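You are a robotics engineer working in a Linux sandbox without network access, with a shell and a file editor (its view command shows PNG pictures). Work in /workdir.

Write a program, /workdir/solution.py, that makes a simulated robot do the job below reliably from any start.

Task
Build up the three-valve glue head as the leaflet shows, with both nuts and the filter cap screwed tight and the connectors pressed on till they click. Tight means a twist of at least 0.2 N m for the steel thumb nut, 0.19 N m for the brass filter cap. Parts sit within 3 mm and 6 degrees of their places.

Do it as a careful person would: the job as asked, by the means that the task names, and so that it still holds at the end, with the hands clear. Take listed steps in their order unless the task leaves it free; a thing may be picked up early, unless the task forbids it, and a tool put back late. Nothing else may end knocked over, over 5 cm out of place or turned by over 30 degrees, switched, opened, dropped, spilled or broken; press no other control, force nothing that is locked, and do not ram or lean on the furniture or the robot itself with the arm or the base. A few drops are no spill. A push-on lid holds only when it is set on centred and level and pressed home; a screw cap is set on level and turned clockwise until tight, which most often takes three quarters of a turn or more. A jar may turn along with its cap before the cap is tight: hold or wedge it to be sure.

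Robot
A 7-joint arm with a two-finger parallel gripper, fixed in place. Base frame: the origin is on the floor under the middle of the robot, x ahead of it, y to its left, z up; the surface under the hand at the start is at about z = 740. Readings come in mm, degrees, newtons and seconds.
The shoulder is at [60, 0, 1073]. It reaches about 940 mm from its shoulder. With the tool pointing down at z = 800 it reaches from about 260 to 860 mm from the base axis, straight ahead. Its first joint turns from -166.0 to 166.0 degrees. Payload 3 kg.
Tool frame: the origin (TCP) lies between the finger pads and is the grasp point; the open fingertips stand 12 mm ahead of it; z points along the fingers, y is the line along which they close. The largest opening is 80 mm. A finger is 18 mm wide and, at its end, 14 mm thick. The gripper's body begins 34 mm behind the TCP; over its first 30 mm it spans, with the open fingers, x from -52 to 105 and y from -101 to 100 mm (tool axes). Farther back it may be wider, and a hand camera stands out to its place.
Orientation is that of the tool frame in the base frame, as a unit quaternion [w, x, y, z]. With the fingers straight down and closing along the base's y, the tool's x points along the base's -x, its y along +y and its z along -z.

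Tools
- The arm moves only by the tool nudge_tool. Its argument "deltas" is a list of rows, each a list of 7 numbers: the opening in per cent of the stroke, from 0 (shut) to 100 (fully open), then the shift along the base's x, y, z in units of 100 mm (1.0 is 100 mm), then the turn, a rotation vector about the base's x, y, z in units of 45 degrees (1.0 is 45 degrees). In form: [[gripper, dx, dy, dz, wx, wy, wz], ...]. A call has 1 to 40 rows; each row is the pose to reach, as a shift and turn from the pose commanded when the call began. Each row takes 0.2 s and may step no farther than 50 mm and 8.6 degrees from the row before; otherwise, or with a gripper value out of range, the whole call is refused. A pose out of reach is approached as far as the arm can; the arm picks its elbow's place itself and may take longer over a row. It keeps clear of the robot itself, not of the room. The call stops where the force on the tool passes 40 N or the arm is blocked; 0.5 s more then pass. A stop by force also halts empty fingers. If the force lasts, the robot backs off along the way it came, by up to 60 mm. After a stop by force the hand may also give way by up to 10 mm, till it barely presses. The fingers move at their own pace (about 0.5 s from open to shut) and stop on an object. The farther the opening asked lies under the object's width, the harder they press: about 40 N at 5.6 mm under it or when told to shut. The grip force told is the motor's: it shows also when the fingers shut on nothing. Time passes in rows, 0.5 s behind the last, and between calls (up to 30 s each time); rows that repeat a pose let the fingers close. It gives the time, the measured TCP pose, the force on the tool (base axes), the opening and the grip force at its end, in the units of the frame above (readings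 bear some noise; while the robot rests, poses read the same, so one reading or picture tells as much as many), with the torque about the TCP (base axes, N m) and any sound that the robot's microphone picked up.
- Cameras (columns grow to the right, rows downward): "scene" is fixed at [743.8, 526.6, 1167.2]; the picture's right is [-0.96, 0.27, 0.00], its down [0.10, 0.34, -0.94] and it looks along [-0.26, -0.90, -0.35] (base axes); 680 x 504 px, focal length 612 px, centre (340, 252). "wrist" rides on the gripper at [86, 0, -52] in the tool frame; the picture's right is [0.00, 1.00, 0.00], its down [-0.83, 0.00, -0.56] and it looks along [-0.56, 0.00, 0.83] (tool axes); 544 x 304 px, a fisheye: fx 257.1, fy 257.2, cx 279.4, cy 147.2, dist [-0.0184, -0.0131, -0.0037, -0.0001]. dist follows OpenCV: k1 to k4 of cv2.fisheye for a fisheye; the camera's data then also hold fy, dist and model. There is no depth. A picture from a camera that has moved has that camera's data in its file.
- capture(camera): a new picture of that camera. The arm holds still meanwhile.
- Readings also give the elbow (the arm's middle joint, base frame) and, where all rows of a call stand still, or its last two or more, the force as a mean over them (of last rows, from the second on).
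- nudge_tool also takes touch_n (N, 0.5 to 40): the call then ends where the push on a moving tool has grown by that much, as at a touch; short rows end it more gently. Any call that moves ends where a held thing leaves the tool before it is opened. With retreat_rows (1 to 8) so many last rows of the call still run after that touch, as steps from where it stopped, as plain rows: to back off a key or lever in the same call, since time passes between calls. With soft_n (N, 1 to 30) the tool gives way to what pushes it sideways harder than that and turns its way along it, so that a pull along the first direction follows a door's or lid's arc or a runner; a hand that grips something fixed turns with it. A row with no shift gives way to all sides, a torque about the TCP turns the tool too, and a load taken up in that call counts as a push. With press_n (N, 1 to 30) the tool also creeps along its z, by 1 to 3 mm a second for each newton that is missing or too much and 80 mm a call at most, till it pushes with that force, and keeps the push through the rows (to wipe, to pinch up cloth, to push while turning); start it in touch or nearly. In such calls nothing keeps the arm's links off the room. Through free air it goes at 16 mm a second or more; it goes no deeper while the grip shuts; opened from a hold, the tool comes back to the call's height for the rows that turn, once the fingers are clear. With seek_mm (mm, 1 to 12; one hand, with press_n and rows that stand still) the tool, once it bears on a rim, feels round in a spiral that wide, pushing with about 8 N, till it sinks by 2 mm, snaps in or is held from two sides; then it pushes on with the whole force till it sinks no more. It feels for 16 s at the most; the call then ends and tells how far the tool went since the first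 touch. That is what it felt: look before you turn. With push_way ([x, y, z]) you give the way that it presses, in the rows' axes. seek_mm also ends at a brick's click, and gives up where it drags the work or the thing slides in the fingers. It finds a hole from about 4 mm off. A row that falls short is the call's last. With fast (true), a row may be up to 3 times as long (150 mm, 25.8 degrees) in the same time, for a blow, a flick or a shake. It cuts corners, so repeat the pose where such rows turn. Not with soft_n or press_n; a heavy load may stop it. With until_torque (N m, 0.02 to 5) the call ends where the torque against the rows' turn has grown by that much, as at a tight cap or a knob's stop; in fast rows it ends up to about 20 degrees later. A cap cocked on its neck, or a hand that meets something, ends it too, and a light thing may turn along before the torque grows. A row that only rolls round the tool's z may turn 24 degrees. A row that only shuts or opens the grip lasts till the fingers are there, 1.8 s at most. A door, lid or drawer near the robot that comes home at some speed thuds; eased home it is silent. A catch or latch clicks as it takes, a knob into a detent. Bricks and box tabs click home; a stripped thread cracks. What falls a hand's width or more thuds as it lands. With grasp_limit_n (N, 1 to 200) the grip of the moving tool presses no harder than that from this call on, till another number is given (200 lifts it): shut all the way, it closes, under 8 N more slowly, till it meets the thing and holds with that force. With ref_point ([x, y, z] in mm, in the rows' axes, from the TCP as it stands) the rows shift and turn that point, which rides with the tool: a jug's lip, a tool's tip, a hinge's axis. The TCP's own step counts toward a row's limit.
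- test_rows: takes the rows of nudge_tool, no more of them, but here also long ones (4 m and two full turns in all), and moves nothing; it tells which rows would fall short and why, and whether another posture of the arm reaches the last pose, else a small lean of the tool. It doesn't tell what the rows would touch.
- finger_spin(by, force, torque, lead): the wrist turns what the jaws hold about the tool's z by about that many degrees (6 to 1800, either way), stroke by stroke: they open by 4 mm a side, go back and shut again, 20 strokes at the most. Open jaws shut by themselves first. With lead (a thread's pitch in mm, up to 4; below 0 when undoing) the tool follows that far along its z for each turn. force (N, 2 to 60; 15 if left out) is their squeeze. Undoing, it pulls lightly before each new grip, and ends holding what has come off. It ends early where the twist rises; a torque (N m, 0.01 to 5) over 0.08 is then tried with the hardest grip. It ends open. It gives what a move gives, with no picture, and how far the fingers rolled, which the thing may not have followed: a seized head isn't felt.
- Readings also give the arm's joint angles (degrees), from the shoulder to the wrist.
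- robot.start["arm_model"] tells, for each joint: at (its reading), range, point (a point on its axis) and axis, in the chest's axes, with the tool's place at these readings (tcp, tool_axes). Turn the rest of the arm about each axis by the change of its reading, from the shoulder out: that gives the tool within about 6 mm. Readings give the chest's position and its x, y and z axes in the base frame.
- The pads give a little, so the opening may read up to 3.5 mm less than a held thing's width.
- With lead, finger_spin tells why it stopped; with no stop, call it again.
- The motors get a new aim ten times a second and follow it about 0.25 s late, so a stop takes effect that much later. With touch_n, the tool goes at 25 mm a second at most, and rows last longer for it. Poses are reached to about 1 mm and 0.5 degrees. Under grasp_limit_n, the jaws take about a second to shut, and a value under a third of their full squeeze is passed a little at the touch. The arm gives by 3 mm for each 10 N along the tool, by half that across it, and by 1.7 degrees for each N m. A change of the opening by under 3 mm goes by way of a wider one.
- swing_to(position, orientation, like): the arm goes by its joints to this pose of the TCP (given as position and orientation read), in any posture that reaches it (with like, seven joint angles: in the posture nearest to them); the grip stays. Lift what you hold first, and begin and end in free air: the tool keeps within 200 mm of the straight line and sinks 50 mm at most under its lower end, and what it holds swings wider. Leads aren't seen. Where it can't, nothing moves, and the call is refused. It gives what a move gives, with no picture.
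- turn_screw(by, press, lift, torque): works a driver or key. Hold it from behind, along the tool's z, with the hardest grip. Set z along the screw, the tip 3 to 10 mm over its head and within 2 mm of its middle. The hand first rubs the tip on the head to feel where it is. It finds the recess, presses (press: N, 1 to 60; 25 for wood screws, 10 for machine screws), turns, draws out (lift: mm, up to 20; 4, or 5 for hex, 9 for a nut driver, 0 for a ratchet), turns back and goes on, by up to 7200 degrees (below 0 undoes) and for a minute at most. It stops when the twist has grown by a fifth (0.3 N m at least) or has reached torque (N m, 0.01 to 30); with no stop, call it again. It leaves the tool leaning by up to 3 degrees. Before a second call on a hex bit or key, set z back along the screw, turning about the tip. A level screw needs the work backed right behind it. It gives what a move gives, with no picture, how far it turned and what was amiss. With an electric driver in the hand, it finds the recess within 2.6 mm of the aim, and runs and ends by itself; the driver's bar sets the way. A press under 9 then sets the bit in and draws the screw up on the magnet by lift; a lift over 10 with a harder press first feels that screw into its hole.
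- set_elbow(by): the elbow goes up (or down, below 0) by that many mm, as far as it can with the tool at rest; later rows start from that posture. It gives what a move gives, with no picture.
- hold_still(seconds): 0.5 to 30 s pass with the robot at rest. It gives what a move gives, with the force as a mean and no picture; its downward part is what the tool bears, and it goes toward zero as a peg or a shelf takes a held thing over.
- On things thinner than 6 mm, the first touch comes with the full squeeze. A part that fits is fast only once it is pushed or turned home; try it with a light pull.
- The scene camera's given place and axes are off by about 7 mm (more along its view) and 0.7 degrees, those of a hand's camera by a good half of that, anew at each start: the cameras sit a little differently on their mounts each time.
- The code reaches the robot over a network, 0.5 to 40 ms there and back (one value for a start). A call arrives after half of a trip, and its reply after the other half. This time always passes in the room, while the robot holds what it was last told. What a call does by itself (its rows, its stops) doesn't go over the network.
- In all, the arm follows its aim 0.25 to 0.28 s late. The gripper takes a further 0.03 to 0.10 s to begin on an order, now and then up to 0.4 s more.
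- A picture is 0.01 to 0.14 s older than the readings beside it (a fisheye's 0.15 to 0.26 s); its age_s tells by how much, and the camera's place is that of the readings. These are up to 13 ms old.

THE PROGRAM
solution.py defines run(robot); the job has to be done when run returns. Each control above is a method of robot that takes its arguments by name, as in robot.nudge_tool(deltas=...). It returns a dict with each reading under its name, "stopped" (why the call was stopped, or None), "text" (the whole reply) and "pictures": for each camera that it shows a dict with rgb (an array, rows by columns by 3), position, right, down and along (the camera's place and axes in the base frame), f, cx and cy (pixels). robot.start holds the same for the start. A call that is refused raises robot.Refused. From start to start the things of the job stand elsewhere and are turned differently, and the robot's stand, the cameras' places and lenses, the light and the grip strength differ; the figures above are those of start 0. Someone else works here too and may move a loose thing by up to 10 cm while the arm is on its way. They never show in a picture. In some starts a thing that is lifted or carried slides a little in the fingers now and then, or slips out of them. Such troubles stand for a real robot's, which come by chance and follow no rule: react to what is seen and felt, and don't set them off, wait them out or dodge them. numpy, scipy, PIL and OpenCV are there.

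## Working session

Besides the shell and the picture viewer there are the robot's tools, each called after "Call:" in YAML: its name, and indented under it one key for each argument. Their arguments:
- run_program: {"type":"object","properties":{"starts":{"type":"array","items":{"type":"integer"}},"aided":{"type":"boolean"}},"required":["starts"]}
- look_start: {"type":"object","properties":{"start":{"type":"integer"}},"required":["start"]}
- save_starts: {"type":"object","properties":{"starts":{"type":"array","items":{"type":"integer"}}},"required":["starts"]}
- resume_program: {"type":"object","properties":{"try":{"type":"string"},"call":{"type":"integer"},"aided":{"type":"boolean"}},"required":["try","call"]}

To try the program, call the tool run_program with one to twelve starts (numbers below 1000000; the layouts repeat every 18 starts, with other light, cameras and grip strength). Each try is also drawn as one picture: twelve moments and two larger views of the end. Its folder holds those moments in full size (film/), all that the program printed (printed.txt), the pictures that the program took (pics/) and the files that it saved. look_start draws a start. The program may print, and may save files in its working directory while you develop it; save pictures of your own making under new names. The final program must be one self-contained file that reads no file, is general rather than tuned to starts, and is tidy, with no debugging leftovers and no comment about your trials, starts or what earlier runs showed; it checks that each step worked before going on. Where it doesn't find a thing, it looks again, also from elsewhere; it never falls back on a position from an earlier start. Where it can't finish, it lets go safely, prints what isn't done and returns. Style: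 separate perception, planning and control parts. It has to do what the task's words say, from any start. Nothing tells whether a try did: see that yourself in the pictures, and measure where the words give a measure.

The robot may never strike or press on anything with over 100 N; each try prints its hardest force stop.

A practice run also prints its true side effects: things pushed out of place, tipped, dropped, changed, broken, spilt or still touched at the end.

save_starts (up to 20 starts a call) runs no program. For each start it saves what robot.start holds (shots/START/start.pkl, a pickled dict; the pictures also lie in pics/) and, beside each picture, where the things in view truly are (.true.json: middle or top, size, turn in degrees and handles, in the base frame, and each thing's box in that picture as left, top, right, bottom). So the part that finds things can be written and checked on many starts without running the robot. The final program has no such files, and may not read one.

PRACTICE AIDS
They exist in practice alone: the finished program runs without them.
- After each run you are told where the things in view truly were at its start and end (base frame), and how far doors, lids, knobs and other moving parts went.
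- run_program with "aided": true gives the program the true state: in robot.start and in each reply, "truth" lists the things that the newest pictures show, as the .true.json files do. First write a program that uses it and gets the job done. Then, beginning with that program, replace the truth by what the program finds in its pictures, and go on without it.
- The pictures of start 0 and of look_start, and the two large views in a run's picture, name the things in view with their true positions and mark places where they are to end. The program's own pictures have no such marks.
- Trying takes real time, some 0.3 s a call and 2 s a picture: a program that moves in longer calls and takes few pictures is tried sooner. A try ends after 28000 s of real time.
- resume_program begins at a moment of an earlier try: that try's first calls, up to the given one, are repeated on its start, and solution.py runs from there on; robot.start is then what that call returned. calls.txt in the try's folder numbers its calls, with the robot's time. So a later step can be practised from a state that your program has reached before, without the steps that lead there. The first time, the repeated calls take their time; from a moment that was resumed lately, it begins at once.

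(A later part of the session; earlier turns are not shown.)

```bash
cd /workdir/dev; cat p3b_find.py p4_bench.py
```

```text
# ----------------------------------------------------------------------------------------------
# Perception: silhouettes and the search for things
# ----------------------------------------------------------------------------------------------


class Window:
    """A small, straight picture cut out of a view, centred on a point and scaled in mm at that point."""
    BAND = cv2.getStructuringElement(cv2.MORPH_ELLIPSE, (7, 7))

    def __init__(self, view, centre, half, pitch):
        self.eye, self.pitch = view.eye, pitch
        self.range = np.linalg.norm(centre - self.eye)
        along = (centre - self.eye) / self.range
        right = unit(np.cross(along, view.pose[:3, 1]))
        self.axes = np.array([right, np.cross(along, right), along])
        steps = np.arange(-half, half + 1) * pitch
        self.pixels = view.project(centre + np.dstack(np.meshgrid(steps, steps)) @ self.axes[:2])

    def place(self, points):
        """Where points show, in pixels from the window's middle."""
        local = (points - self.eye) @ self.axes.T
        return local[..., :2] * (self.range / self.pitch / np.maximum(local[..., 2:], 0.2 * self.range))

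    def stencil(self, body, half):
        """Weights for the body's silhouette and for a narrow band round it, each summing to 1."""
        mask = np.zeros((2 * half + 1, 2 * half + 1), np.uint8)
        spots = ((self.place(apply(body.pose, body.shape.corners)) + half) * 16).astype(np.int32)
        for part in body.shape.spans:
            cv2.fillConvexPoly(mask, cv2.convexHull(spots[part]), 1, cv2.LINE_4, 4)
        band = cv2.dilate(mask, self.BAND) - mask
        return [layer * np.float32(1 / max(1, cv2.countNonZero(layer))) for layer in (mask, band)]


class Evidence:
    """What some views show of one kind of thing, leaving out what the bodies already known explain."""

    def __init__(self, kind, views, known):
        self.kind, self.shape, self.views, self.known = kind, SHAPES[kind], views, known
        self.pitch = float(np.clip(self.shape.radius / 18, 1, 6))
        self.reach = float(np.clip(0.4 * self.shape.radius, 12, 50))
        self.layers = []
        inner, outer = COLOURS[kind]
        for view in views:
            free = view.free(known)
            self.layers.append(cv2.merge([view.maps[inner] * free, -view.maps[outer] * free, free]))

    def hints(self, frame, half_x, half_y, height, allowed):
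        """Spots in a rectangle round the frame's origin where the views agree on a patch of the thing's colour."""
        breadth = self.shape.sizes[1]
        pitch = breadth / 6
        xs, ys = np.arange(-half_x, half_x, pitch), np.arange(-half_y, half_y, pitch)
        points = apply(frame, lattice(xs, ys, [0])).reshape(len(xs), len(ys), 3) * (1, 1, 0) + height * Z
        votes = sum(sample(layers, view.project(points), border=cv2.BORDER_CONSTANT)
                    for view, layers in zip(self.views, self.layers))
        near, far = (cv2.GaussianBlur(votes, (0, 0), spread) for spread in (1.5, 6))
        hope = near[..., 0] / (near[..., 2] + 0.3) - 1.6 * far[..., 0] / (far[..., 2] + 0.3)
        hopeful = (hope > 0.12) & allowed(points)
        points, hope, spots = points[hopeful], hope[hopeful], []
        while len(hope) and len(spots) < 40:
            spots.append(points[hope.argmax()])
            apart = np.linalg.norm(points - spots[-1], axis=1) > 1.3 * self.reach
            points, hope = points[apart], hope[apart]
        return spots

    def scores(self, centre, turns, offsets):
        """How well the silhouettes match (1 at best), for each turn and each offset of the middle from centre."""
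        half = int(1.15 * self.shape.radius / self.pitch) + 4
        spare = int(1.3 * np.linalg.norm(offsets, axis=-1).max() / self.pitch) + 1
        cuts = []
        for view, layers in zip(self.views, self.layers):
            if view.frames(view.project(centre), -0.5 * self.shape.radius * view.scale(centre)):
                window = Window(view, centre, half + spare, self.pitch)
                cut = sample(layers, window.pixels, border=cv2.BORDER_CONSTANT)
                cuts.append((cut[..., 2].mean() ** 2 / window.range, window, cut))
        cuts = sorted(cuts, key=lambda entry: -entry[0])[:4]
        bodies = [Body(self.kind, shift(*centre) @ t @ shift(*-self.shape.middle)) for t in turns]
        total, weight = np.zeros((2, len(turns), *offsets.shape[:2]))
        for _, window, cut in cuts:
            spots = window.place(centre + offsets) + spare
            votes, free = np.ascontiguousarray(cut[..., :2]), np.ascontiguousarray(cut[..., 2])
            for k, body in enumerate(bodies):
                inside, band = window.stencil(body, half)
                total[k] += sample(cv2.matchTemplate(votes, cv2.merge([inside, band]), cv2.TM_CCORR), spots)
                weight[k] += sample(cv2.matchTemplate(free, inside, cv2.TM_CCORR), spots)
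        return total / np.maximum(weight, 0.8 + 0.4 * (len(cuts) > 1))

    def likeness(self, body):
        return float(self.scores(body.middle, [shift(*-body.place) @ body.pose], np.zeros((1, 1, 3)))[0, 0, 0])

    def gland(self, body):
        """Whether a connector's black gland is where its pose has it: 1 if so, 0 if not, a half where it is hidden."""
        spots, votes = apply(body.pose, GLAND_SPOTS), [0.5] * 4
        for view in self.views:
            votes += list(sample(view.maps['dark'], view.project(spots))[view.sees(spots, [body, *self.known])])
        return float(np.mean(votes))

    def merit(self, body, share):
        """How sure it is that the body is there, given the share of its outline that lies on edges.

        Silhouettes only count against the table.
        """
        raised = body.points[:, 2].min() > TABLE + 3.5
        merit = share * (0.65 if raised else self.likeness(body) + 0.3)
        return merit * (0.6 + 0.5 * self.gland(body)) if self.kind == 'connector' else merit

    def matches(self, spots, rests, level=TABLE):
        """For each spot and rest, the body on the level nearby whose silhouettes match best, with its score."""
        steps = np.linspace(-self.reach, self.reach, 2 * int(self.reach / self.pitch) + 1)
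        offsets = lattice(steps, steps, [0]).reshape(len(steps), len(steps), 3)
        found = []
        for spot, rest in itertools.product(spots, rests):
            turns = [turn(Z, yaw) @ rest.turn for yaw in rest.yaws]
            centre = np.array([spot[0], spot[1], level + rest.height])
            for _ in range(2):
                scores = self.scores(centre, turns, offsets)
                k, i, j = np.unravel_index(scores.argmax(), scores.shape)
                centre = centre + offsets[i, j]
                if scores[k, i, j] < 0.35 or np.abs(offsets[i, j]).max() < self.reach - 0.1:
                    break
            if scores[k, i, j] > 0.25:
                pose = shift(*centre) @ turns[k] @ shift(*-self.shape.middle)
                found.append((scores[k, i, j], Body(self.kind, pose)))
        return sorted(found, key=lambda entry: -entry[0])

# ----------------------------------------------------------------------------------------------
# Perception: what stands where on the bench
# ----------------------------------------------------------------------------------------------

# Which of the six numbers of a twist are free for a thing on a level, and for one between the pads (tool frame).
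ON_LEVEL = np.array([1, 1, 0, 0, 0, 1.0])
BETWEEN_PADS = np.array([1, 0, 1, 0, 1, 0.0])


def bench_bearing(view):
    """The direction in which the view shows the table top within the arm's reach, or None."""
    points = lattice(range(-700, 701, 20), range(-700, 701, 20), [TABLE])
    points = points[np.abs(np.hypot(points[:, 0], points[:, 1]) - 500) < 200]
    pixels = view.project(points)
    green = sample(view.maps['table'], pixels) * view.frames(pixels)
    return bearing(green @ points) if green.sum() > 100 else None


def find_manifold(views):
    """Seeks the manifold's bright top, then slides the whole shape along it, either way round, to fit the edges."""
    evidence = Evidence('deck', views, [])
    spots = evidence.hints(np.eye(4), 900, 900, TABLE + DECK, lambda p: abs(np.hypot(p[..., 0], p[..., 1]) - 580) < 280)
    best, found = 0.2, None
    for score, deck in evidence.matches(spots, [Rest('deck')], TABLE + DECK)[:4]:
        fit(deck, views, 10 * ON_LEVEL, off=10)
        middle = deck.shape.middle[0]
        for slide, flip in itertools.product(range(-40, 41, 10), (0, 180)):
            body = Body('manifold', deck.pose @ shift(middle + slide) @ turn(Z, flip) @ shift(-middle, 0, -DECK))
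            merit = fit(body, views, 10 * ON_LEVEL, off=8) ** 2 * (score + 0.3)
            if merit > best:
                best, found = merit, body
    return found


def align_camera(close, wide, manifold):
    """Learns how the camera sits, and the manifold's exact place, from close views all round it and wider ones.

    Gives the share of the manifold's outline that then lies on edges in the close views.
    """
    usable = []
    for view in close:
        trials = [Body('manifold', shift(*offset) @ manifold.pose) for offset in lattice(*[range(-18, 19, 9)] * 2, [0])]
        shares = [fit(body, [view], (8, 8, 4, 0.5, 0.5, 1.5), off=6) for body in trials]
        best = trials[int(np.argmax(shares))]
        if fit(best, [view], (8, 8, 4, 0.5, 0.5, 1.5)) > 0.45:
            view.wobble = inverse(view.pose) @ manifold.pose @ inverse(best.pose) @ view.pose
            usable.append(view)
    if len(usable) < 3:
        return 0.0
    calibrate(usable, [manifold], [15 * ON_LEVEL], spans=(2, 4, 3, 2))
    calibrate(usable + wide, [manifold], [15 * ON_LEVEL], spans=(3, 2, 1.5))
    return fit(manifold, usable, 0 * ON_LEVEL, off=0)


def find_leaflet(views, manifold):
    """Seeks the leaflet behind the manifold by its lower border: paper on the inside of it, table on the outside."""
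    def border(grow):
        half = LEAFLET_HALF_WIDTH + grow
        return np.vstack([lattice(np.linspace(-half, half, 15), [0], [-grow]), lattice((-half, half), [0], (20, 45, 70))])

    def votes_for(colour, grow, yaw):
        points = apply(manifold.pose, places[:, None] + apply(turn(Z, yaw) @ LEAFLET_LEAN, border(grow)))
        return np.array([sample(view.maps[colour] * view.free([manifold]), view.project(points),
                                border=cv2.BORDER_CONSTANT) for view in views])

    places = lattice(range(-300, 351, 8), range(100, 451, 6), [0])
    best, found = 0.5, None
    for yaw in np.arange(-24, 25, 2):
        votes = (votes_for('thing', -7, yaw) * votes_for('table', 7, yaw)).max(0).mean(1)
        if votes.max() > best:
            best, found = votes.max(), Body('leaflet', manifold.pose @ shift(*places[votes.argmax()]) @ turn(Z, yaw))
    return found if found and fit(found, views, 10 * ON_LEVEL, [manifold], off=8) > 0.3 else None


def map_ground(views, frame, known):
    """Heights over the table, on a 5 mm grid in the frame, of the walls and of whatever else no known body explains.

    A room is convex, so there is no wall between the robot and the table top that was seen.
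    Also gives where on that grid a part may lie.
    """
    pitch = 5
    size = np.array(Room.SIZE) // pitch
    cells = lattice(range(size[0]), range(size[1]), [0]) * pitch + (*Room.LOW + pitch / 2, 0)
    layers = [np.dstack([view.maps['table'], view.maps['thing']]) * view.free(known)[..., None] for view in views]

    def votes(height):
        points = apply(frame, cells + height * Z).reshape(*size, 3)
        return sum(sample(layer, view.project(points), border=cv2.BORDER_CONSTANT) > 0.6
                   for view, layer in zip(views, layers))

    def hull(spots):
        return cv2.fillConvexPoly(np.zeros(size, np.uint8), cv2.convexHull(np.int32(spots[:, ::-1])), 1) > 0

    green, other = np.moveaxis(votes(0), 2, 0)
    labels = ndimage.label(ndimage.binary_opening(green > 2 * other, iterations=3))[0]
    top = np.argwhere(labels == 1 + np.bincount(labels.ravel(), minlength=2)[1:].argmax())
    stand = (apply(inverse(frame), SHOULDER + 200 * spokes(12))[:, :2] - Room.LOW) / pitch
    clutter = (other > 0) & hull(top)
    bulky = ndimage.binary_dilation(ndimage.binary_opening(clutter & (green == 0), iterations=7), iterations=5)
    ground = np.zeros(size)
    for seen, assumed, breadth in ((0, 30, 2), (30, 60, 2), (60, 120, 5), (120, 280, 7)):
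        clutter = ndimage.binary_opening(clutter & (votes(seen)[..., 0] == 0), iterations=breadth)
        ground[clutter] = assumed
    ground[~hull(np.vstack([top, stand]))] = 1000
    return ground, ndimage.binary_erosion(hull(top), iterations=2) & ~bulky


def look_alikes(body):
    """The body, and poses of it that a rough match of silhouettes does not tell from its own."""
    moves = [np.eye(4)]
    if body.kind in ('bar', 'rack'):
        moves += [shift(x) for x in (-20, -10, 10, 20)]
    elif body.kind in PERIODS and tilt_of(body.pose) % 170 < 20:
        moves += [turn(Z, yaw) for yaw in (90, 180, 270)]
    return [Body(body.kind, body.pose @ move) for move in moves]


def refit(body, views, others, starts, doubt, frame=None):
    """The best fit of the body from several first poses, and the share of its outline that found an edge."""
    trials = [Body(body.kind, start) for start in starts]
    shares = [fit(trial, views, doubt, others, off=3, frame=frame) for trial in trials]
    best = int(np.argmax(np.array(shares) - 0.05 * (np.arange(len(shares)) > 0)))
    return trials[best], shares[best]


def slide_in_hand(body, view, others):
    """How a held body has slid between the pads, as a move in the tool's frame; None if it has stayed put."""
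    def trial(move, doubt):
        frame = view.tool @ move
        moved = Body(body.kind, frame @ inverse(view.tool) @ body.pose)
        share = fit(moved, [view], doubt, others, frame=frame)
        slide = twist_of(inverse(view.tool) @ moved.pose @ inverse(body.pose) @ view.tool) * BETWEEN_PADS
        return share - 0.003 * abs(slide[4]) - 0.01 * np.linalg.norm(slide[:3]), slide

    still = trial(np.eye(4), (0.5, 0.7, 0.5, 0.1, 0.5, 0.5))[0]
    best, slide = max((trial(shift(x, 0, z) @ turn(Y, pitch), (1.5, 0.7, 1.5, 0.1, 3, 0.5))
                       for x, z, pitch in lattice((-5, 0, 5), (-4, 0, 4, 8), range(-24, 25, 8))), key=lambda t: t[0])
    return nudged(np.eye(4), slide) if best > max(0.35, still + 0.1) else None


class Bench:
    """What is known of the things on the bench.

    fitted: the bodies on their seats, by kind and number of the seat.
    suspects: for each kind, places where a picture hinted at one without showing it for sure.
    """
    SEARCH_ORDER = ('bar', 'cap', 'tube', 'seal', 'rack', 'coil', 'connector', 'nut', 'filter', 'plunger')
    CONVINCING, CONFIRMING, SUSPICIOUS = 0.45, 0.27, 0.2

    def __init__(self, manifold, leaflet, views):
        self.manifold, self.leaflet = manifold, leaflet
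        self.loose, self.fitted, self.suspects = [], {}, {}
        self.chart(views)

    @property
    def bodies(self):
        return [self.manifold, self.leaflet, *self.loose, *self.fitted.values()]

    def besides(self, body):
        return [other for other in self.bodies if other is not body]

    def chart(self, views):
        self.ground, self.top = map_ground(views, self.manifold.pose, self.bodies)

    def room(self, without=None):
        return Room(self.manifold.pose, self.ground, self.besides(without))

    def seat(self, kind, index):
        if kind == 'connector':
            return self.fitted['coil', index].pose @ SOCKET
        return self.manifold.pose @ PARTS[kind].seats[index]

    def on_table(self, points):
        cells = (apply(inverse(self.manifold.pose), points)[..., :2] - Room.LOW) // 5
        cells = np.clip(cells.astype(int), 0, np.subtract(self.top.shape, 1))
        return self.top[cells[..., 0], cells[..., 1]]

    def of_kind(self, kind):
        return [b for b in self.loose if b.kind == kind]

    def missing(self, kind):
        count = len(PARTS[kind].seats) if kind in PARTS else 1
        return count - sum(b.kind == kind for b in self.bodies)

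    def is_clear(self, body):
        """Whether the body's core lies outside all that is known."""
        core = (body.points + 2 * body.middle) / 3
        return all(other.shape.clearance(apply(inverse(other.pose), core)).min() > 0 for other in self.bodies)

    def confirm(self, body, views):
        """Takes the exact place of a loose body from the views. False if they don't show it there."""
        others = self.besides(body)
        evidence, trials = Evidence(body.kind, views, others), look_alikes(body)
        merits = [evidence.merit(trial, fit(trial, views, (2, 2, 0, 0, 0, 4), others)) for trial in trials]
        best = int(np.argmax(np.array(merits) - 0.05 * (np.arange(len(trials)) > 0)))
        if merits[best] > self.CONFIRMING:
            body.pose = trials[best].pose
        return merits[best] > self.CONFIRMING

    def review(self, views):
        """Forgets the loose things that the views have in plain sight and do not show where they were."""
        for body in list(self.loose):
            clear = [view for view in views if view.scale(body.middle) > 0.7
                     and view.sees(body.points[body.points[:, 2] >= body.middle[2]], self.besides(body)).mean() > 0.9]
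            if clear and not self.confirm(body, clear):
                self.loose.remove(body)

    def candidates(self, kind, views, area, spins, level):
        """Bodies of the kind that the views show in the area, each with its merit, the best first."""
        evidence = Evidence(kind, views, self.bodies)
        rests = [Rest(kind, spin) for spin in spins]
        spots = evidence.hints(*area, level + np.mean([rest.height for rest in rests]), self.on_table)
        tried, found = [], []
        for _, match in evidence.matches(spots, rests, level):
            same = any(np.linalg.norm(match.middle - b.middle) < 5 and abs(match.pose[2] - b.pose[2]).max() < 0.1
                       for b in tried)
            if not same and len(tried) < 3 * len(rests) + 3 * self.missing(kind):
                tried.append(match)
                for body in look_alikes(match):
                    if fit(body, views, (5, 5, 0, 0, 0, 10), self.bodies, off=4) > 0.3:
                        merit = evidence.merit(body, fit(body, views, 3 * ON_LEVEL, self.bodies))
                        found.append((merit - 0.05 * (tilt_of(body.pose) > 135), body))
        return sorted(found, key=lambda entry: -entry[0])

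    def search(self, views, area, tumbled=False):
        """Adds the missing things that the views show in the area (a frame and two half widths)."""
        for kind in self.SEARCH_ORDER:
            if kind == 'plunger':
                self.stock_rack(views)
            spins = [np.eye(4)] * (kind != 'plunger') + (PARTS[kind].lies if tumbled and kind in PARTS else [])
            if self.missing(kind) and spins:
                for merit, body in self.candidates(kind, views, area, spins, TABLE):
                    if merit > self.SUSPICIOUS and self.missing(kind) and self.is_clear(body):
                        if merit > self.CONVINCING:
                            self.loose.append(body)
                        else:
                            self.suspects.setdefault(kind, []).append(body.middle)

    def stock_rack(self, views):
        for rack, slot in itertools.product(self.of_kind('rack'), RACK_SLOTS):
            body = Body('plunger', rack.pose @ slot)
            if self.missing('plunger') and all(distance(b.pose, body.pose) > 10 for b in self.of_kind('plunger')):
                if fit(body, views, ON_LEVEL, self.bodies, off=2) > 0.5:
                    self.loose.append(body)

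    def on_seat(self, kind, index, views):
        """The part as the views show it on or just over its seat, or None."""
        seat = self.seat(kind, index)
        body, share = refit(Body(kind, seat), views, self.bodies, [shift(z=up) @ seat for up in (0, 4, 8, 12)],
                            (0.5, 0.5, 3, 1.5, 1.5, 4), seat)
        return body if share > self.CONVINCING and body.place[2] > seat[2, 3] - 3 else None

    def sits_right(self, body, index):
        error = twist_of(inverse(self.seat(body.kind, index)) @ body.pose)
        twisted = body.kind in PERIODS and abs(error[5]) > 2.5
        return not twisted and np.linalg.norm(error[:3]) < 2.2 and np.linalg.norm(error[3:5]) < 4.5

    def enter(self, body, index):
        """Counts the body as fitted. A coil keeps the turn that it was seen to have, for its connector's sake."""
        seat = self.seat(body.kind, index)
        twist = twist_of(inverse(seat) @ body.pose)[5] if body.kind == 'coil' else 0
        self.fitted[body.kind, index] = Body(body.kind, seat @ turn(Z, twist))

    def locate_coil(self, index, view, held):
        coil = self.fitted['coil', index]
        seen, share = refit(coil, [view], [*self.besides(coil), held], [coil.pose], (0.5, 0.5, 0.2, 0.2, 0.2, 2), coil.pose)
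        if share > 0.4:
            coil.pose = seen.pose
```

```bash
cd /workdir/dev; cat p5_plan.py p5b_grasp.py
```

```text
# ----------------------------------------------------------------------------------------------
# Planning: reach, room, routes and grasps
# ----------------------------------------------------------------------------------------------

SHOULDER = np.array([60.0, 0.0, 1073.0])
UPPER_ARM, FOREARM, WRIST_BACK, WRIST_ASIDE = 326.6, 392.8, 207.0, 88.0
DOWN = np.diag([-1.0, 1.0, -1.0, 1.0])
ROLL_RANGE = (-207.0, 117.0)
BITE, SNUG = 6.0, 8.0
FINGERTIPS = np.array([[-9.0, 0, 12], [9, 0, 12]])

# The arm's outer links as balls: how far each lies along the forearm and along the sixth joint's axis from the wrist.
BALL_RADIUS = 53.0
FOREARM_BALLS = np.array([(0, -3), (0, 40), (0, 80), (60, 0), (60, 65), (120, 0), (120, 50), (180, 15), (240, 0)])


def stance_of(pose):
    """A tool pose as six numbers: its place, its lean from straight down and its roll, as the last joint counts it."""
    along = pose[:3, 2]
    lean = unit([along[1], -along[0], 0]) * angle_between(along, -Z)
    roll = bearing(pose[:3, 3] - SHOULDER) - yaw_of(turn(lean, -1) @ pose @ DOWN)
    return np.r_[pose[:3, 3], lean[:2], wrap(roll + 45) - 45]


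def pose_of(stance):
    yaw = bearing(stance[:3] - SHOULDER) - stance[5]
    return shift(*stance[:3]) @ turn([*stance[3:5], 0], 1) @ turn(Z, yaw) @ DOWN


class Posture:
    """The arm at a tool pose with its elbow up; or, given the last joint's reading, as it really stands.

    stretch: the distance from shoulder to wrist. bend: how much more steeply than the forearm the tool points down.
    """

    def __init__(self, pose, last_joint=None):
        along = pose[:3, 2]
        flange = pose[:3, 3] - WRIST_BACK * along
        ahead = unit(np.cross(along, np.cross(flange - SHOULDER, along)))
        for _ in range(3):
            line = flange - WRIST_ASIDE * ahead - SHOULDER
            stretch, out = np.linalg.norm(line), unit(line * (1, 1, 0))
            dip = np.arccos(np.clip((stretch ** 2 + FOREARM ** 2 - UPPER_ARM ** 2) / (2 * stretch * FOREARM), -1, 1))
            slope, pitch = bearing([line @ out, line[2]]) - np.degrees(dip) - 12, bearing([along @ out, along[2]])
            angle = np.radians(max(slope, pitch + 15))
            forearm = np.cos(angle) * out + np.sin(angle) * Z
            ahead = unit(forearm - (forearm @ along) * along)
        if last_joint is not None:
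            ahead = -(pose @ turn(Z, -last_joint))[:3, 0]
        wrist = flange - WRIST_ASIDE * ahead
        self.stretch, self.bend = np.linalg.norm(wrist - SHOULDER), slope - pitch
        self.balls = np.vstack([wrist + FOREARM_BALLS @ [-forearm, np.cross(ahead, along)],
                                flange + np.outer((0, 40, 80), along)])


def strain(pose):
    """How awkward a tool pose is for the arm: 0 at ease, infinite out of reach."""
    posture, roll = Posture(pose), stance_of(pose)[5]
    stretch, bend, twist = posture.stretch, posture.bend, abs(roll + 45)
    if not (200 < stretch < UPPER_ARM + FOREARM - 1.5 and bend > -15 and ROLL_RANGE[0] < roll < ROLL_RANGE[1]):
        return np.inf
    excess = np.maximum(0, [260 - stretch, stretch - 690, stretch - 706, 15 - bend, twist - 115, twist - 142])
    return float(excess @ (0.5, 0.5, 2, 0.5, 0.25, 1.5))


class Room:
    """The heights of all that stands on and round the bench, as a map in the manifold's frame with 1 mm cells."""
    LOW, SIZE = np.array([-800, -700]), (1600, 1300)
    MARGINS = {6: 0.0, 4: 4.0, 2: 16.0, 1: 30.0, 0: 45.0}
    TRAVEL_MARGIN, TALLEST_LOOSE = 10, 50.0
    ARM_MARGIN, LEAST_ARM_MARGIN = 35.0, 7.0
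    BLOCKS = lattice(range(-22, 23), range(-22, 23)).astype(int)

    def __init__(self, frame, ground, bodies):
        self.frame, self.back = frame, inverse(frame)
        self.heights = cv2.resize(np.float32(ground), self.SIZE[::-1], interpolation=cv2.INTER_NEAREST)
        self.layers = {}
        for body in bodies:
            for solid in body.shape.solids:
                self.stamp(solid, self.back @ body.pose)

    def stamp(self, solid, pose):
        corners = apply(pose, solid.corners)
        spots = corners[:, :2] - self.LOW
        low = np.clip(np.floor(spots.min(0)).astype(int), 0, np.subtract(self.SIZE, 1))
        high = np.clip(np.ceil(spots.max(0)).astype(int) + 1, low + 1, self.SIZE)
        inside = np.zeros(high - low, np.uint8)
        cv2.fillConvexPoly(inside, cv2.convexHull(np.int32((spots - low)[:, ::-1] * 16)), 1, cv2.LINE_8, 4)
        x, y = np.ogrid[low[0]:high[0], low[1]:high[1]]
        roof = np.full(inside.shape, corners[:, 2].max())
        for plane in solid.planes:
            normal = pose[:3, :3] @ plane[:3]
            if normal[2] > 0.3:
                offset = plane[3] + normal @ (pose[:3, 3] - (*self.LOW, 0))
                roof = np.minimum(roof, (offset - normal[0] * x - normal[1] * y) / normal[2])
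        patch = self.heights[low[0]:high[0], low[1]:high[1]]
        np.maximum(patch, roof * inside, out=patch)

    def grown(self, margin):
        if margin not in self.layers:
            disc = cv2.getStructuringElement(cv2.MORPH_ELLIPSE, (2 * margin + 1,) * 2)
            self.layers[margin] = cv2.dilate(self.heights, disc)
        return self.layers[margin]

    def cloud(self, pose, points):
        """The map cells and the heights of points that ride with the tool."""
        local = apply(self.back @ pose, points)
        cells = np.clip((local[:, :2] - self.LOW + 0.5).astype(int), 0, np.subtract(self.SIZE, 1))
        return tuple(cells.T), local[:, 2]

    def coarse(self):
        return self.heights.reshape(self.SIZE[0] // 4, 4, -1, 4).max((1, 3))

    def under(self, balls):
        """For each of the arm's balls and each 4 mm block round it: the level distance and the height over it."""
        local = apply(self.back, balls)
        blocks = ((local[:, None, :2] - self.LOW) // 4).astype(int) + self.BLOCKS
        tops = self.coarse[tuple(np.moveaxis(np.clip(blocks, 0, np.subtract(self.coarse.shape, 1)), 2, 0))]
        return 4 * np.hypot(*self.BLOCKS.T), local[:, 2:] - tops

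    def arm_gap(self, balls):
        aside, over = self.under(balls)
        return np.hypot(aside, np.maximum(over, 0)).min() - BALL_RADIUS

    def cramp(self, pose, points):
        """A cost that grows as the way straight down to the pose gets narrow; infinite where it is blocked."""
        cells, heights = self.cloud(pose, points)
        cost = np.inf
        for margin in sorted(self.MARGINS):
            if (self.grown(margin)[cells] > heights).any():
                break
            cost = self.MARGINS[margin]
        gap = self.arm_gap(Posture(pose).balls) if cost < np.inf else 0
        return cost + 2 * max(0.0, self.ARM_MARGIN - gap) if gap > self.LEAST_ARM_MARGIN + 2 else np.inf

    def safe_height(self, pose, points):
        """The least height of the tool at which it can travel there, also over a part that was moved unseen."""
        cells, heights = self.cloud(pose, points)
        hand = (np.maximum(self.grown(self.TRAVEL_MARGIN)[cells], self.TALLEST_LOOSE) - heights).max()
        aside, over = self.under(Posture(pose).balls)
        dome = (BALL_RADIUS + self.ARM_MARGIN) ** 2 - aside ** 2
        return pose[2, 3] + max(hand + self.TRAVEL_MARGIN, (np.sqrt(dome[dome > 0]) - over[:, dome > 0]).max())

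    def clearings(self, top, near):
        """Spots on the table top (a mask with 5 mm cells) with much room round them and at an easy reach."""
        room = cv2.distanceTransform(np.uint8((self.heights[::5, ::5] < 2) & top), cv2.DIST_L2, 5) * 5
        cells = np.argwhere(room > 40)
        spots = apply(self.frame, np.c_[cells * 5 + self.LOW, np.zeros(len(cells))])
        reach = np.hypot(*(spots - SHOULDER)[:, :2].T)
        merit = (np.minimum(room[tuple(cells.T)], 140) - 0.5 * np.maximum(0, np.abs(reach - 520) - 90)
                 - 0.04 * np.linalg.norm(spots - near, axis=1))
        chosen = []
        while len(chosen) < 4 and merit.max(initial=-np.inf) > -np.inf:
            chosen.append(spots[merit.argmax()])
            merit[np.linalg.norm(spots - chosen[-1], axis=1) < 70] = -np.inf
        return chosen


def route(start, goal, room, points):
    """Legs from start to goal: straight up, across no higher than need be, straight down. None if there is no way."""
    a, b = stance_of(start), stance_of(goal)
    length = np.hypot(*(b - a)[:2]) + 2 * (abs(b[5] - a[5]) + 2 * np.hypot(*(b - a)[3:5]))
    if length < 6:
        return [[start, goal]]
    along = np.linspace(0, length, int(length / 10) + 2)
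    for pull in (0, 80, 160, 260):
        stances = a + np.outer(along / length, b - a)
        inward = unit((SHOULDER - stances[:, :3]) * (1, 1, 0))
        stances[:, :3] += inward * pull * np.sin(np.pi * along / length)[:, None]
        needs = np.array([room.safe_height(pose_of(s), points) for s in stances])
        slope = 0.7 * np.maximum(0, np.abs(along - along[:, None]) - 25)
        stances[:, 2] = np.maximum(stances[:, 2], (needs - slope).max(1))
        across = [pose_of(s) for s in stances]
        if stances[:, 2].max() < TABLE + 520 and all(np.isfinite(strain(p)) for p in across[2:-2]):
            return [[start, across[0]], across, [across[-1], goal]]
    return None


def outlook(camera, target, span, roll, pitch):
    """The tool pose from which the hand camera sees the target from so far off, clear of the fingers.

    camera: its pose in the tool frame. pitch: how far the hand tips to make it look more steeply down.
    """
    pose = turn(Z, bearing(target - SHOULDER) - roll) @ turn(Y, pitch) @ DOWN
    return shift(*target - apply(pose @ camera, span * unit([0, -0.08, 1]))) @ pose


def fanned(kind):
    """The turns about its z that leave a part the same."""
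    return [turn(Z, yaw) for yaw in range(0, 360, PERIODS.get(kind, 5))]


@functools.lru_cache(None)
def holds_of(kind):
    """Each way to hold a kind of part, as the tool's pose in its frame and the grip; from above first."""
    holds = []
    for lean, grip in itertools.product(sorted(range(-180, 180, 5), key=abs), PARTS[kind].grips):
        hold = grip.frame @ turn(Y, lean) @ DOWN @ shift(z=-BITE)
        if SHAPES[kind].clearance(apply(hold, hand_points(round(grip.width + SNUG)))).min() > 0:
            holds.append((hold, grip))
    return holds


def slant(pose):
    """The cost of a tool pose that leans, or whose fingers do not close along a level line."""
    lean, skew = angle_between(pose[:3, 2], -Z), abs(angle_between(pose[:3, 1], Z) - 90)
    return 0.6 * lean + 3 * skew if lean < 56 and skew < 16 else np.inf


def nearest_rest(kind, pose):
    """The rest into which a part settles from the pose, as its tilt, and how far it has to tip for that."""
    def tip(spin):
        return angle_between(spin[2, :3], pose[2, :3]) if kind in PERIODS else abs(tilt_of(spin) - tilt_of(pose))

    spin = min([np.eye(4)] * (kind != 'plunger') + PARTS[kind].lies, key=tip)
    return tilt_of(spin), tip(spin)


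class Grasp:
    """A pose of the tool at a part, with the opening of the fingers there and its cost."""

    def __init__(self, pose=None, opening=0, cost=np.inf):
        self.pose, self.opening, self.cost = pose, opening, cost


class Transfer:
    """One carry of a body: its grip, the tool's pose in its frame, and the grasps where it is taken and left."""

    def __init__(self, body=None, grip=None, hold=None, take=Grasp(), leave=Grasp()):
        self.body, self.grip, self.hold, self.take, self.leave = body, grip, hold, take, leave
        self.cost = take.cost + leave.cost


def skew_of(kind, grip, hold):
    """By how much the pads are out of square with the part's flat sides."""
    return angle_between(grip.frame[:3, 1], hold[:3, 1]) if kind in PERIODS else 0.0


class Planner:
    """Plans how a loose body gets to its seat. barred: tool poses that have proved to be out of reach."""
    DETOUR = 200.0

    def __init__(self, bench, body, seat, barred):
        self.bench, self.body, self.seat, self.barred = bench, body, seat, barred
        self.kind, self.part = body.kind, PARTS[body.kind]
        self.room = bench.room(without=body)

    def plan(self):
        """A transfer straight to the seat, or else one that leaves the part lying better."""
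        direct = self.direct()
        return direct if direct.cost < np.inf else self.by_way_of_table()

    def choose(self, options, width, plays, roll=-45.0, pull=0.03):
        """The best grasp among poses with their costs. plays: how much wider than the part the fingers may open."""
        best = Grasp()
        options = [(cost + slant(pose), pose) for cost, pose in options]
        options = [(cost + strain(pose) + pull * abs(stance_of(pose)[5] - roll), pose)
                   for cost, pose in options if cost < np.inf]
        for cost, pose in sorted(options, key=lambda option: option[0]):
            if cost >= best.cost:
                break
            if not any(distance(pose, bar) < 30 and np.linalg.norm(gap(pose, bar)[1]) < 9 for bar in self.barred):
                for rank, play in enumerate(plays):
                    opening = round(width + play)
                    total = cost + 8 * rank + self.room.cramp(pose, hand_points(opening))
                    best = min(best, Grasp(pose, opening, total), key=lambda grasp: grasp.cost)
        return best

    def taking(self, hold, grip, skews=(0,)):
        """The best grasp with the hold where the part is, and the hold that it gives with the fingertips off the ground.

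        skews: by how much the hand may come askew to a part with flat sides, to take it by its corners.
        """
        best, held, floor = Grasp(), None, self.body.points[:, 2].min() + 1
        options = []
        for spin in fanned(self.kind):
            pose = self.body.pose @ spin @ hold
            if pose[2, 2] < -0.5:
                lift = max(0.0, floor - apply(pose, FINGERTIPS)[:, 2].min())
                options += [(grip.cost + 2 * lift, shift(z=lift) @ pose)] * bool(lift < 6.5)
        pivot = shift(*(self.body.pose @ grip.frame)[:3, 3])
        for skew in skews:
            if 4 * abs(skew) < best.cost:
                swing = pivot @ turn(Z, skew) @ inverse(pivot)
                take = self.choose([(cost + 4 * abs(skew), swing @ pose) for cost, pose in options], grip.width,
                                   (2 * SNUG + abs(skew) / 3,) + (SNUG,) * (skew == 0))
                if take.cost < best.cost:
                    best, held = take, inverse(self.body.pose) @ take.pose
        return best, held

    def seating(self, hold, grip, roll):
        """The best grasp with which the part, so held, is put on its seat."""
        pressed = self.part.thread or self.kind == 'connector'
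        if skew_of(self.kind, grip, hold) > 5 or pressed and angle_between(hold[:3, 2], -Z) > 2.5:
            return Grasp()
        options = [(0.0, self.seat @ spin @ hold) for spin in fanned(self.kind)]
        return self.choose(options, grip.width, (SNUG, SNUG - 3), *((-160.0, 0.15) if self.part.thread else (roll,)))

    def direct(self):
        best = Transfer()
        for hold, grip in holds_of(self.kind):
            if slant(hold) + grip.cost < best.cost:
                take, held = self.taking(hold, grip)
                if take.cost + slant(hold) < best.cost:
                    leave = self.seating(held, grip, stance_of(take.pose)[5])
                    best = min(best, Transfer(self.body, grip, held, take, leave), key=lambda t: t.cost)
        return best

    def lowerings(self, hold, grip):
        """Tool poses over the origin from which the part, so held, settles on a level, with their costs."""
        found = []
        for lean in range(-55, 56, 5):
            tool = turn(Y, lean) @ DOWN
            tilt, tip = nearest_rest(self.kind, tool @ inverse(hold))
            height = -apply(tool @ inverse(hold), self.body.shape.corners)[:, 2].min()
            fall = max(0.0, 1.5 - height - apply(tool, hand_points(round(grip.width)))[:, 2].min())
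            if fall < 9:
                cost = self.DETOUR + 150 * round(tilt / 90) + 3 * (tip + fall) + 200 * (tip > 21)
                found.append((cost, shift(z=height + fall) @ tool))
        return sorted(found, key=lambda option: option[0] + slant(option[1]))

    def laying(self, hold, grip):
        """The best grasp with which the part, so held, is set down where there is room, as upright as may be."""
        best = Grasp()
        for cost, tool in self.lowerings(hold, grip):
            if cost + slant(tool) < best.cost:
                poses = [shift(*spot) @ turn(Z, yaw) @ tool for spot in self.clearings for yaw in range(0, 360, 15)]
                leave = self.choose([(cost + self.prospect(pose @ inverse(hold)), pose) for pose in poses],
                                    grip.width, (2 * SNUG + skew_of(self.kind, grip, hold) / 3,))
                best = min(best, leave, key=lambda grasp: grasp.cost)
        return best

    def by_way_of_table(self):
        options, best = [], Transfer()
        for hold, grip in holds_of(self.kind):
            take, held = self.taking(hold, grip, (0, 10, -10, 20, -20) if self.kind in PERIODS else (0,))
            for cost, tool in self.lowerings(held, grip)[:1] if take.cost < np.inf else ():
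                options.append((take.cost + cost + slant(tool), grip, held, take))
        for least, grip, held, take in sorted(options, key=lambda option: option[0]):
            if least < best.cost:
                best = min(best, Transfer(self.body, grip, held, take, self.laying(held, grip)), key=lambda t: t.cost)
        return best

    def clearings(self):
        return self.room.clearings(self.bench.top, self.body.place)

    def upright_holds(self):
        return [(hold, grip) for hold, grip in holds_of(self.kind)
                if slant(hold) < 1 and self.seating(hold, grip, -45.0).cost < np.inf]

    def prospect(self, pose):
        """How awkward it will be to take the part again from the pose."""
        if tilt_of(pose) > 45:
            tipping = shift(*pose[:3, 3]) @ turn(Z, bearing(pose[:3, 2])) @ turn(Y, 45) @ DOWN
            return min(100.0, strain(tipping))
        if self.kind not in PERIODS:
            return 0.0
        return min([100.0] + [grip.cost + strain(pose @ spin @ hold)
                              for hold, grip in self.upright_holds for spin in fanned(self.kind)])


def free_sweep(room, pose, points):
    """The longest span of rolls through which the upright hand turns at the pose without touching anything."""
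    rolls = np.arange(-170.0, 81.0, 5.0)
    stance = stance_of(pose)[:5]
    labels, count = ndimage.label([room.cramp(pose_of(np.r_[stance, roll]), points) <= Room.MARGINS[4] for roll in rolls])
    if not count:
        return 0.0, 0.0
    span = rolls[labels == 1 + np.bincount(labels)[1:].argmax()]
    return span[0], span[-1]
```

```bash
cd /workdir/dev; cat p6_arm.py; cat d_run.py edit.py lg.sh vw.py
```

```text
# ----------------------------------------------------------------------------------------------
# Control: moving the arm
# ----------------------------------------------------------------------------------------------


class Trouble(Exception):
    """A step that did not work out."""


class OutOfReach(Trouble):
    """The arm cannot get to a pose; nothing has moved."""


class Slip(Trouble):
    """The part has left the fingers."""


def paced(poses, step, angle=8.0):
    """Rows along the poses (the first is where the tool is), none longer than step or turning more than angle."""
    gaps = [np.linalg.norm(gap(a, b), axis=1) for a, b in zip(poses, poses[1:])]
    clock = np.r_[0, np.cumsum([max(move / step, spin / angle) + 1e-6 for move, spin in gaps])]
    marks = np.interp(np.linspace(0, clock[-1], int(clock[-1]) + 2)[1:], clock, np.arange(len(poses)))
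    firsts = np.minimum(marks.astype(int), len(poses) - 2)
    return [between(poses[k], poses[k + 1], mark - k) for k, mark in zip(firsts, marks)]


class Arm:
    """The arm, the gripper and the hand camera. Moves are reckoned from the pose as it was last read."""
    COMPLIANCE = np.array([0.15, 0.15, 0.3])

    def __init__(self, robot):
        self.robot = robot
        self.reading = robot.start
        self.opening = self.width
        self.mount = Mount()
        self.camera = inverse(self.pose) @ View(robot.start['pictures']['wrist']).told
        self.loaded = False
        self.clicks = 0

    @property
    def pose(self):
        w, x, y, z = self.reading['orientation']
        pose = shift(*self.reading['position'])
        pose[:3, :3] = Rotation.from_quat([x, y, z, w]).as_matrix()
        return pose

    @property
    def width(self):
        return float(self.reading['width'])

    @property
    def force(self):
        return np.array(self.reading.get('mean force', self.reading['wrist_force']), float)

    @property
    def joints(self):
        return self.reading['joint angles']

    def rows(self, start, poses):
        """The poses as shifts and turns from start; a turn runs on past half a circle without a jump."""
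        grip, rows, last = float(np.clip(self.opening / 0.8, 0, 100)), [], np.zeros(3)
        for move, spin in (gap(start, pose) for pose in poses):
            last = min(spin, spin - 360 * unit(spin), key=lambda choice: np.linalg.norm(choice - last))
            rows.append([grip, *map(float, np.r_[move / 100, last / 45])])
        return rows

    def send(self, poses, **options):
        """Runs the rows, in as many calls as they need. False if one was stopped."""
        start = self.pose
        while poses:
            turned = np.cumsum([np.linalg.norm(gap(a, b)[1]) for a, b in zip([start, *poses], poses[:40])])
            count = max(1, np.count_nonzero(turned < 170))
            try:
                self.reading = self.robot.nudge_tool(deltas=self.rows(start, poses[:count]), **options)
            except self.robot.Refused as refusal:
                raise Trouble(f'a move was refused ({refusal})') from refusal
            self.clicks += 'snap' in str(self.reading.get('heard'))
            if self.loaded and (self.width < 4 or 'left the tool' in str(self.reading['stopped'])):
                raise Slip('the part slipped out of the fingers')
            if self.reading['stopped']:
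                return False
            start, poses = poses[count - 1], poses[count:]
        return True

    def move(self, goal, step=20.0, rest=0, **options):
        return self.send(paced([self.pose, goal], step) + [goal] * rest, **options)

    def rise(self, height, step=15.0, **options):
        return self.move(shift(z=height) @ self.pose, step, **options)

    def raise_elbow(self):
        """Brings the elbow back up where it has wandered aside, provided that the wrist is high enough to swing."""
        if abs(self.joints[2]) > 28 and Posture(self.pose, self.joints[6]).balls[0, 2] > TABLE + 270:
            self.reading = self.robot.set_elbow(by=200)

    def reaches(self, legs):
        """Asks the robot whether it can run along the legs."""
        poses = paced([self.pose, *itertools.chain(*legs)], 80, 25)[:39] + [legs[-1][-1]]
        return 'would fall short' not in self.robot.test_rows(deltas=self.rows(self.pose, poses))['text']

    def follow(self, legs):
        """Runs the legs of a route, slowly on the way up and down, and comes to rest at their ends."""
        rows = []
        for leg, speed in zip(legs, (15, 25 if self.loaded else 42, 15)):
            if len(leg) > 2 or distance(*leg) > 1 or len(legs) == 1:
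                rows += paced(leg, speed) + [leg[-1]]
        if not self.send(rows + rows[-1:]):
            raise Trouble(f'the arm was stopped on its way ({self.reading["stopped"]})')

    def settle(self, goal, slack=0.45):
        """Takes out the small error with which a pose is reached."""
        for _ in range(6):
            move, spin = gap(self.pose, goal)
            if np.hypot(*move[:2]) < slack and abs(move[2]) < 2 * slack and np.linalg.norm(spin) < 0.7:
                return
            if np.linalg.norm(self.force) > 6 or not self.move(between(self.pose, goal, 0.85), 10, rest=1):
                return

    def unload(self, keep=0.0):
        """Gives way to the force on the tool, so that nothing springs when the fingers open. keep: a push to leave."""
        if 'mean force' not in self.reading:
            self.send([self.pose] * 3)
        for _ in range(4):
            excess, axes = self.force - keep * Z, self.pose[:3, :3]
            if np.linalg.norm(excess) < 4:
                return
            self.move(shift(*0.8 * axes @ (self.COMPLIANCE * (excess @ axes))) @ self.pose, 3, rest=3)

    def squeeze(self, force):
        self.opening = 0.0
        self.send([self.pose] * 2, grasp_limit_n=force)

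    def open(self, width):
        self.opening, self.loaded = width, False
        self.send([self.pose] * 2)

    def look(self):
        reply = self.robot.capture(camera='wrist')
        return View(reply['pictures']['wrist'], self.mount, self.pose, self.width)
# development wrapper: logs, saved views, checkpoints
exec(open('/workdir/dev/d_head.py').read())
import inspect,traceback
T0=time.time();LOG=open('log.txt','w',buffering=1);STATE={'calls':0,'views':0,'bench':None}
def log(*a): print('[%4d %4.0fs]'%(STATE['calls'],time.time()-T0),*a,file=LOG)
def local(p):
    b=STATE['bench'];return p if b is None else apply(inverse(b.manifold.pose),p)
def callers(): return '<'.join(f.function for f in inspect.stack(0)[2:9] if f.function not in ('send','wrapped','call','run','install','build','attempt','<module>','main','_run_code','_run_module_code','run_path','_run_module_as_main','<listcomp>'))
class Proxy:
    def __init__(s,robot): s.r=robot;s.start=robot.start;s.Refused=robot.Refused
    def __getattr__(s,name):
        def call(**kw):
            STATE['calls']+=1
            r=getattr(s.r,name)(**kw);STATE['truth']=r.get('truth') or STATE.get('truth');STATE['reply']=r
            if name in('nudge_tool','hold_still','swing_to','finger_spin','set_elbow'):
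                extra=' / '.join(l for l in r['text'].split('\n') if not l.startswith(('t:','position','orientation','wrist_force','torque','width','finger_force','joint','elbow','chest','truth','mean force','stops so far','hardest press','joints allow')))
                log('   %-28s n%-2d p%s q3 %.0f q7 %.0f F%s Tz %.2f w %.1f g %.0f t %.0f'%(callers()[:28],len(kw.get('deltas',())),np.round(local(r['position']),1),r['joint angles'][2],r['joint angles'][6],np.round(r.get('mean force',r['wrist_force']),0),r['torque'][2],r['width'],r['finger_force'],r['t']),{k:v for k,v in kw.items() if k!='deltas'} or '',extra.replace('the force on the tool','force').replace('; the commanded pose is now the measured one','').replace('; the commanded pose now lies on the row\'s line, as far along as the tool got','')[:170])
            return r
        return call
def _look(self):
    r=self.robot.capture(camera='wrist');pic=r['pictures']['wrist'];STATE['views']+=1;name='v%03d'%STATE['views']
    pickle.dump(dict(pic=dict(pic),p=self.pose[:3,3],R=self.pose[:3,:3],width=self.width,truth=r.get('truth'),who=callers(),mount=(self.mount.correction,self.mount.zoom),
        bodies=[(b.kind,b.pose) for b in STATE['bench'].bodies] if STATE['bench'] else None,held=(STATE['builder'].handler.held,STATE['builder'].handler.hold) if STATE.get('builder') and STATE['builder'].handler.held else None),open(name+'.pkl','wb'))
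    log('  view',name,callers());return View(pic,self.mount,self.pose,self.width)
Arm.look=_look
def spy(owner,name,after):
    old=owner[name] if isinstance(owner,dict) else getattr(owner,name)
    def wrapped(*a,**k):
        r=old(*a,**k);after(r,*a,**k);return r
    owner.__setitem__(name,wrapped) if isinstance(owner,dict) else setattr(owner,name,wrapped)
NAMES=dict(filter='screen')
def true_of(body):
    T=[t for t in STATE.get('truth') or [] if NAMES.get(body.kind,body.kind) in t['name']]
    if not T: return ''
    t=min(T,key=lambda t:np.linalg.norm(t['centre']-body.middle))
    if np.linalg.norm(t['centre']-body.middle)>45: return '(no truth near)'
    return 'truth-seen %s tilt %s dyaw %.0f'%(np.round(t['centre']-body.middle,1),t['tilt'],wrap(t['yaw']-yaw_of(body.pose),PERIODS.get(body.kind,1e-6)))
spy(globals(),'refit',lambda r,body,*a,**k:log('  refit',callers()[:24],body.kind,'share %.2f'%r[1],np.round(twist_of(inverse(body.pose)@r[0].pose),1),true_of(r[0])))
MERITS=[]
spy(Evidence,'merit',lambda r,s,b,share:MERITS.append('%.2f(%.2f)'%(r,share)) if 'confirm' in callers() else None)
spy(Bench,'confirm',lambda r,s,b,v:(log('  confirm',callers()[:20],b.kind,np.round(local(b.middle)),r,*MERITS,true_of(b)),MERITS.clear()))
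spy(globals(),'slide_in_hand',lambda r,b,v,o:log('  slide',b.kind,r if r is None else np.round(twist_of(r),1),true_of(b)))
spy(Arm,'reaches',lambda r,*a:r or log('  UNREACHABLE',callers()[:30],np.round(stance_of(a[1][-1][-1])),'strain %.0f'%strain(a[1][-1][-1]),STATE['reply']['text'][:400].replace('\n',' / ')))
spy(Bench,'candidates',lambda r,s,kind,*a:log('  candidates',kind,[('%.2f'%m,np.round(local(b.middle)),round(tilt_of(b.pose))) for m,b in r[:4]]))
spy(Bench,'__init__',lambda r,s,*a:STATE.update(bench=s))
spy(Builder,'__init__',lambda r,s,*a:STATE.update(builder=s))
def show(t):
    f=lambda g:'roll %4.0f lean %2.0f op %d c %3.0f'%(stance_of(g.pose)[5],angle_between(g.pose[:3,2],-Z),g.opening,g.cost)
    return '%s at %s tilt %.0f: '%(t.body.kind,np.round(local(t.body.middle)),tilt_of(t.body.pose))+f(t.take)+' -> '+f(t.leave)+(' seat' if t.leave.cost<200 else ' TABLE')
spy(Builder,'choose',lambda r,*a:log('PLAN',show(r)))
def checkpoint(builder,name):
    b=builder.bench;P=lambda x:(x.kind,x.pose)
    pickle.dump(dict(man=b.manifold.pose,leaf=b.leaflet.pose,loose=[P(x) for x in b.loose],fitted={k:x.pose for k,x in b.fitted.items()},ground=np.float16(b.ground),top=b.top,
        mount=(builder.arm.mount.correction,builder.arm.mount.zoom),camera=builder.arm.camera,opening=builder.arm.opening,held=(builder.handler.held,builder.handler.hold,builder.handler.held and PARTS[builder.handler.held].grips.index(builder.handler.grip)),last_seen=builder.handler.last_seen),open('cp%d.pkl'%STATE['calls'],'wb'))
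    log('CHECKPOINT',name)
_attempt=Builder.attempt
def attempt(self,kind,index):
    checkpoint(self,'%s %d'%(kind,index))
    try: return _attempt(self,kind,index)
    except Trouble as e: log('TROUBLE',kind,index,e);raise
Builder.attempt=attempt
def restore(robot,path):
    r=pickle.load(open(path,'rb'));arm=Arm.__new__(Arm);arm.robot=robot;arm.reading=robot.start;arm.loaded=False;arm.clicks=0;arm.mount=Mount()
    arm.mount.correction,arm.mount.zoom=r['mount'];arm.camera=r['camera'];arm.opening=r['opening']
    if 'position' not in robot.start: arm.reading=robot.hold_still(seconds=0.5)
    b=Bench.__new__(Bench);b.manifold=Body('manifold',r['man']);b.leaflet=Body('leaflet',r['leaf']);b.loose=[Body(k,p) for k,p in r['loose']]
    b.fitted={k:Body(k[0],p) for k,p in r['fitted'].items()};b.ground=np.float64(r['ground']);b.top=r['top'];STATE['bench']=b
    STATE['calls']+=int(path.split('cp')[-1][:-4])
    look=Lookout(arm);look.bench=b;builder=Builder(arm,look);b.suspects={};builder.handler.held,builder.handler.hold,g=r.get('held',(None,None,None));builder.handler.grip=builder.handler.held and PARTS[builder.handler.held].grips[g];arm.loaded=bool(builder.handler.held);builder.handler.last_seen=r['last_seen'];return builder
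_run=run
def run(robot):
    try: _run(Proxy(robot))
    except Exception: log(traceback.format_exc());raise
    finally: log('END')
def sub(f,a,b):
    f='/workdir/dev/'+f;s=open(f).read();assert s.count(a)==1,(f,s.count(a),a);open(f,'w').write(s.replace(a,b))
def span(f,start,end,new):
    f='/workdir/dev/'+f;s=open(f).read();assert s.count(start)==1,(f,s.count(start),start);i=s.index(start);j=s.index(end,i) if end else len(s);open(f,'w').write(s[:i]+new+s[j:])
#!/bin/bash
# lg.sh RUN FROMCALL TOCALL [grep -v pattern]
sed 's/^\[ *\([0-9]*\) *[0-9]*s\]/\1/; s/  */ /g; s/\. / /g; s/\.\]/]/g; s/-0\b/0/g; s/\[ /[/g' /workdir/runs/$1/log.txt | awk -v a=$2 -v b=$3 '$1>=a && $1<=b' | grep -v "settle<" | grep -Ev "${4:-^$}" | cut -c1-${W:-190}
exec(open('/workdir/dev/d_head.py').read())
def lv(run,n):
    f='/workdir/runs/%s/v%03d.pkl'%(run,n);r=pickle.load(open(f,'rb'));m=Mount();m.correction,m.zoom=r['mount'];v=mkview(f,m)
    v.bodies=[Body(k,p) for k,p in r['bodies'] or []];v.held=r['held'] and Body(r['held'][0],v.tool@inverse(r['held'][1]));v.who=r['who'];return v
if __name__=='__main__':
    ims=[];sc=float(os.environ.get('SC',2));h=int(os.environ.get('H',90))
    for n in sys.argv[2:]:
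        v=lv(sys.argv[1],int(n));B=[v.held] if v.held else v.bodies[:1]+v.bodies[2:]
        if os.environ.get('RAW'): B=[]
        im=overlay(v,B,sc,(v.held.middle if v.held else apply(v.tool,(0,0,50)),h) if h else None,v.bodies+B).copy()
        cv2.putText(im,n+' '+v.who[:14],(3,14),0,.5,(0,255,255),1);ims.append(im)
    grid(ims,int(os.environ.get('C',4)))
def lcp(run,call):
    r=pickle.load(open('/workdir/runs/%s/cp%d.pkl'%(run,call),'rb'))
    b=Bench.__new__(Bench);b.manifold=Body('manifold',r['man']);b.leaflet=Body('leaflet',r['leaf']);b.loose=[Body(k,p) for k,p in r['loose']]
    b.fitted={k:Body(k[0],p) for k,p in r['fitted'].items()};b.ground=np.float64(r['ground']);b.top=r['top'];b.mount=r['mount'];return b
def lvs(run,ns,b):
    V=[lv(run,n) for n in ns]
    for v in V: v.mount.correction,v.mount.zoom=b.mount
    return V
def picture(bench,f=.4):
    im=np.uint8(np.clip(np.sqrt(bench.room().heights)*13,0,255));im=cv2.cvtColor(im,cv2.COLOR_GRAY2BGR)
    im[...,1]=np.maximum(im[...,1],60*cv2.resize(np.uint8(bench.top),Room.SIZE[::-1],interpolation=0))
    return cv2.resize(np.ascontiguousarray(im.transpose(1,0,2)[::-1]),None,fx=f,fy=f,interpolation=cv2.INTER_AREA)
```

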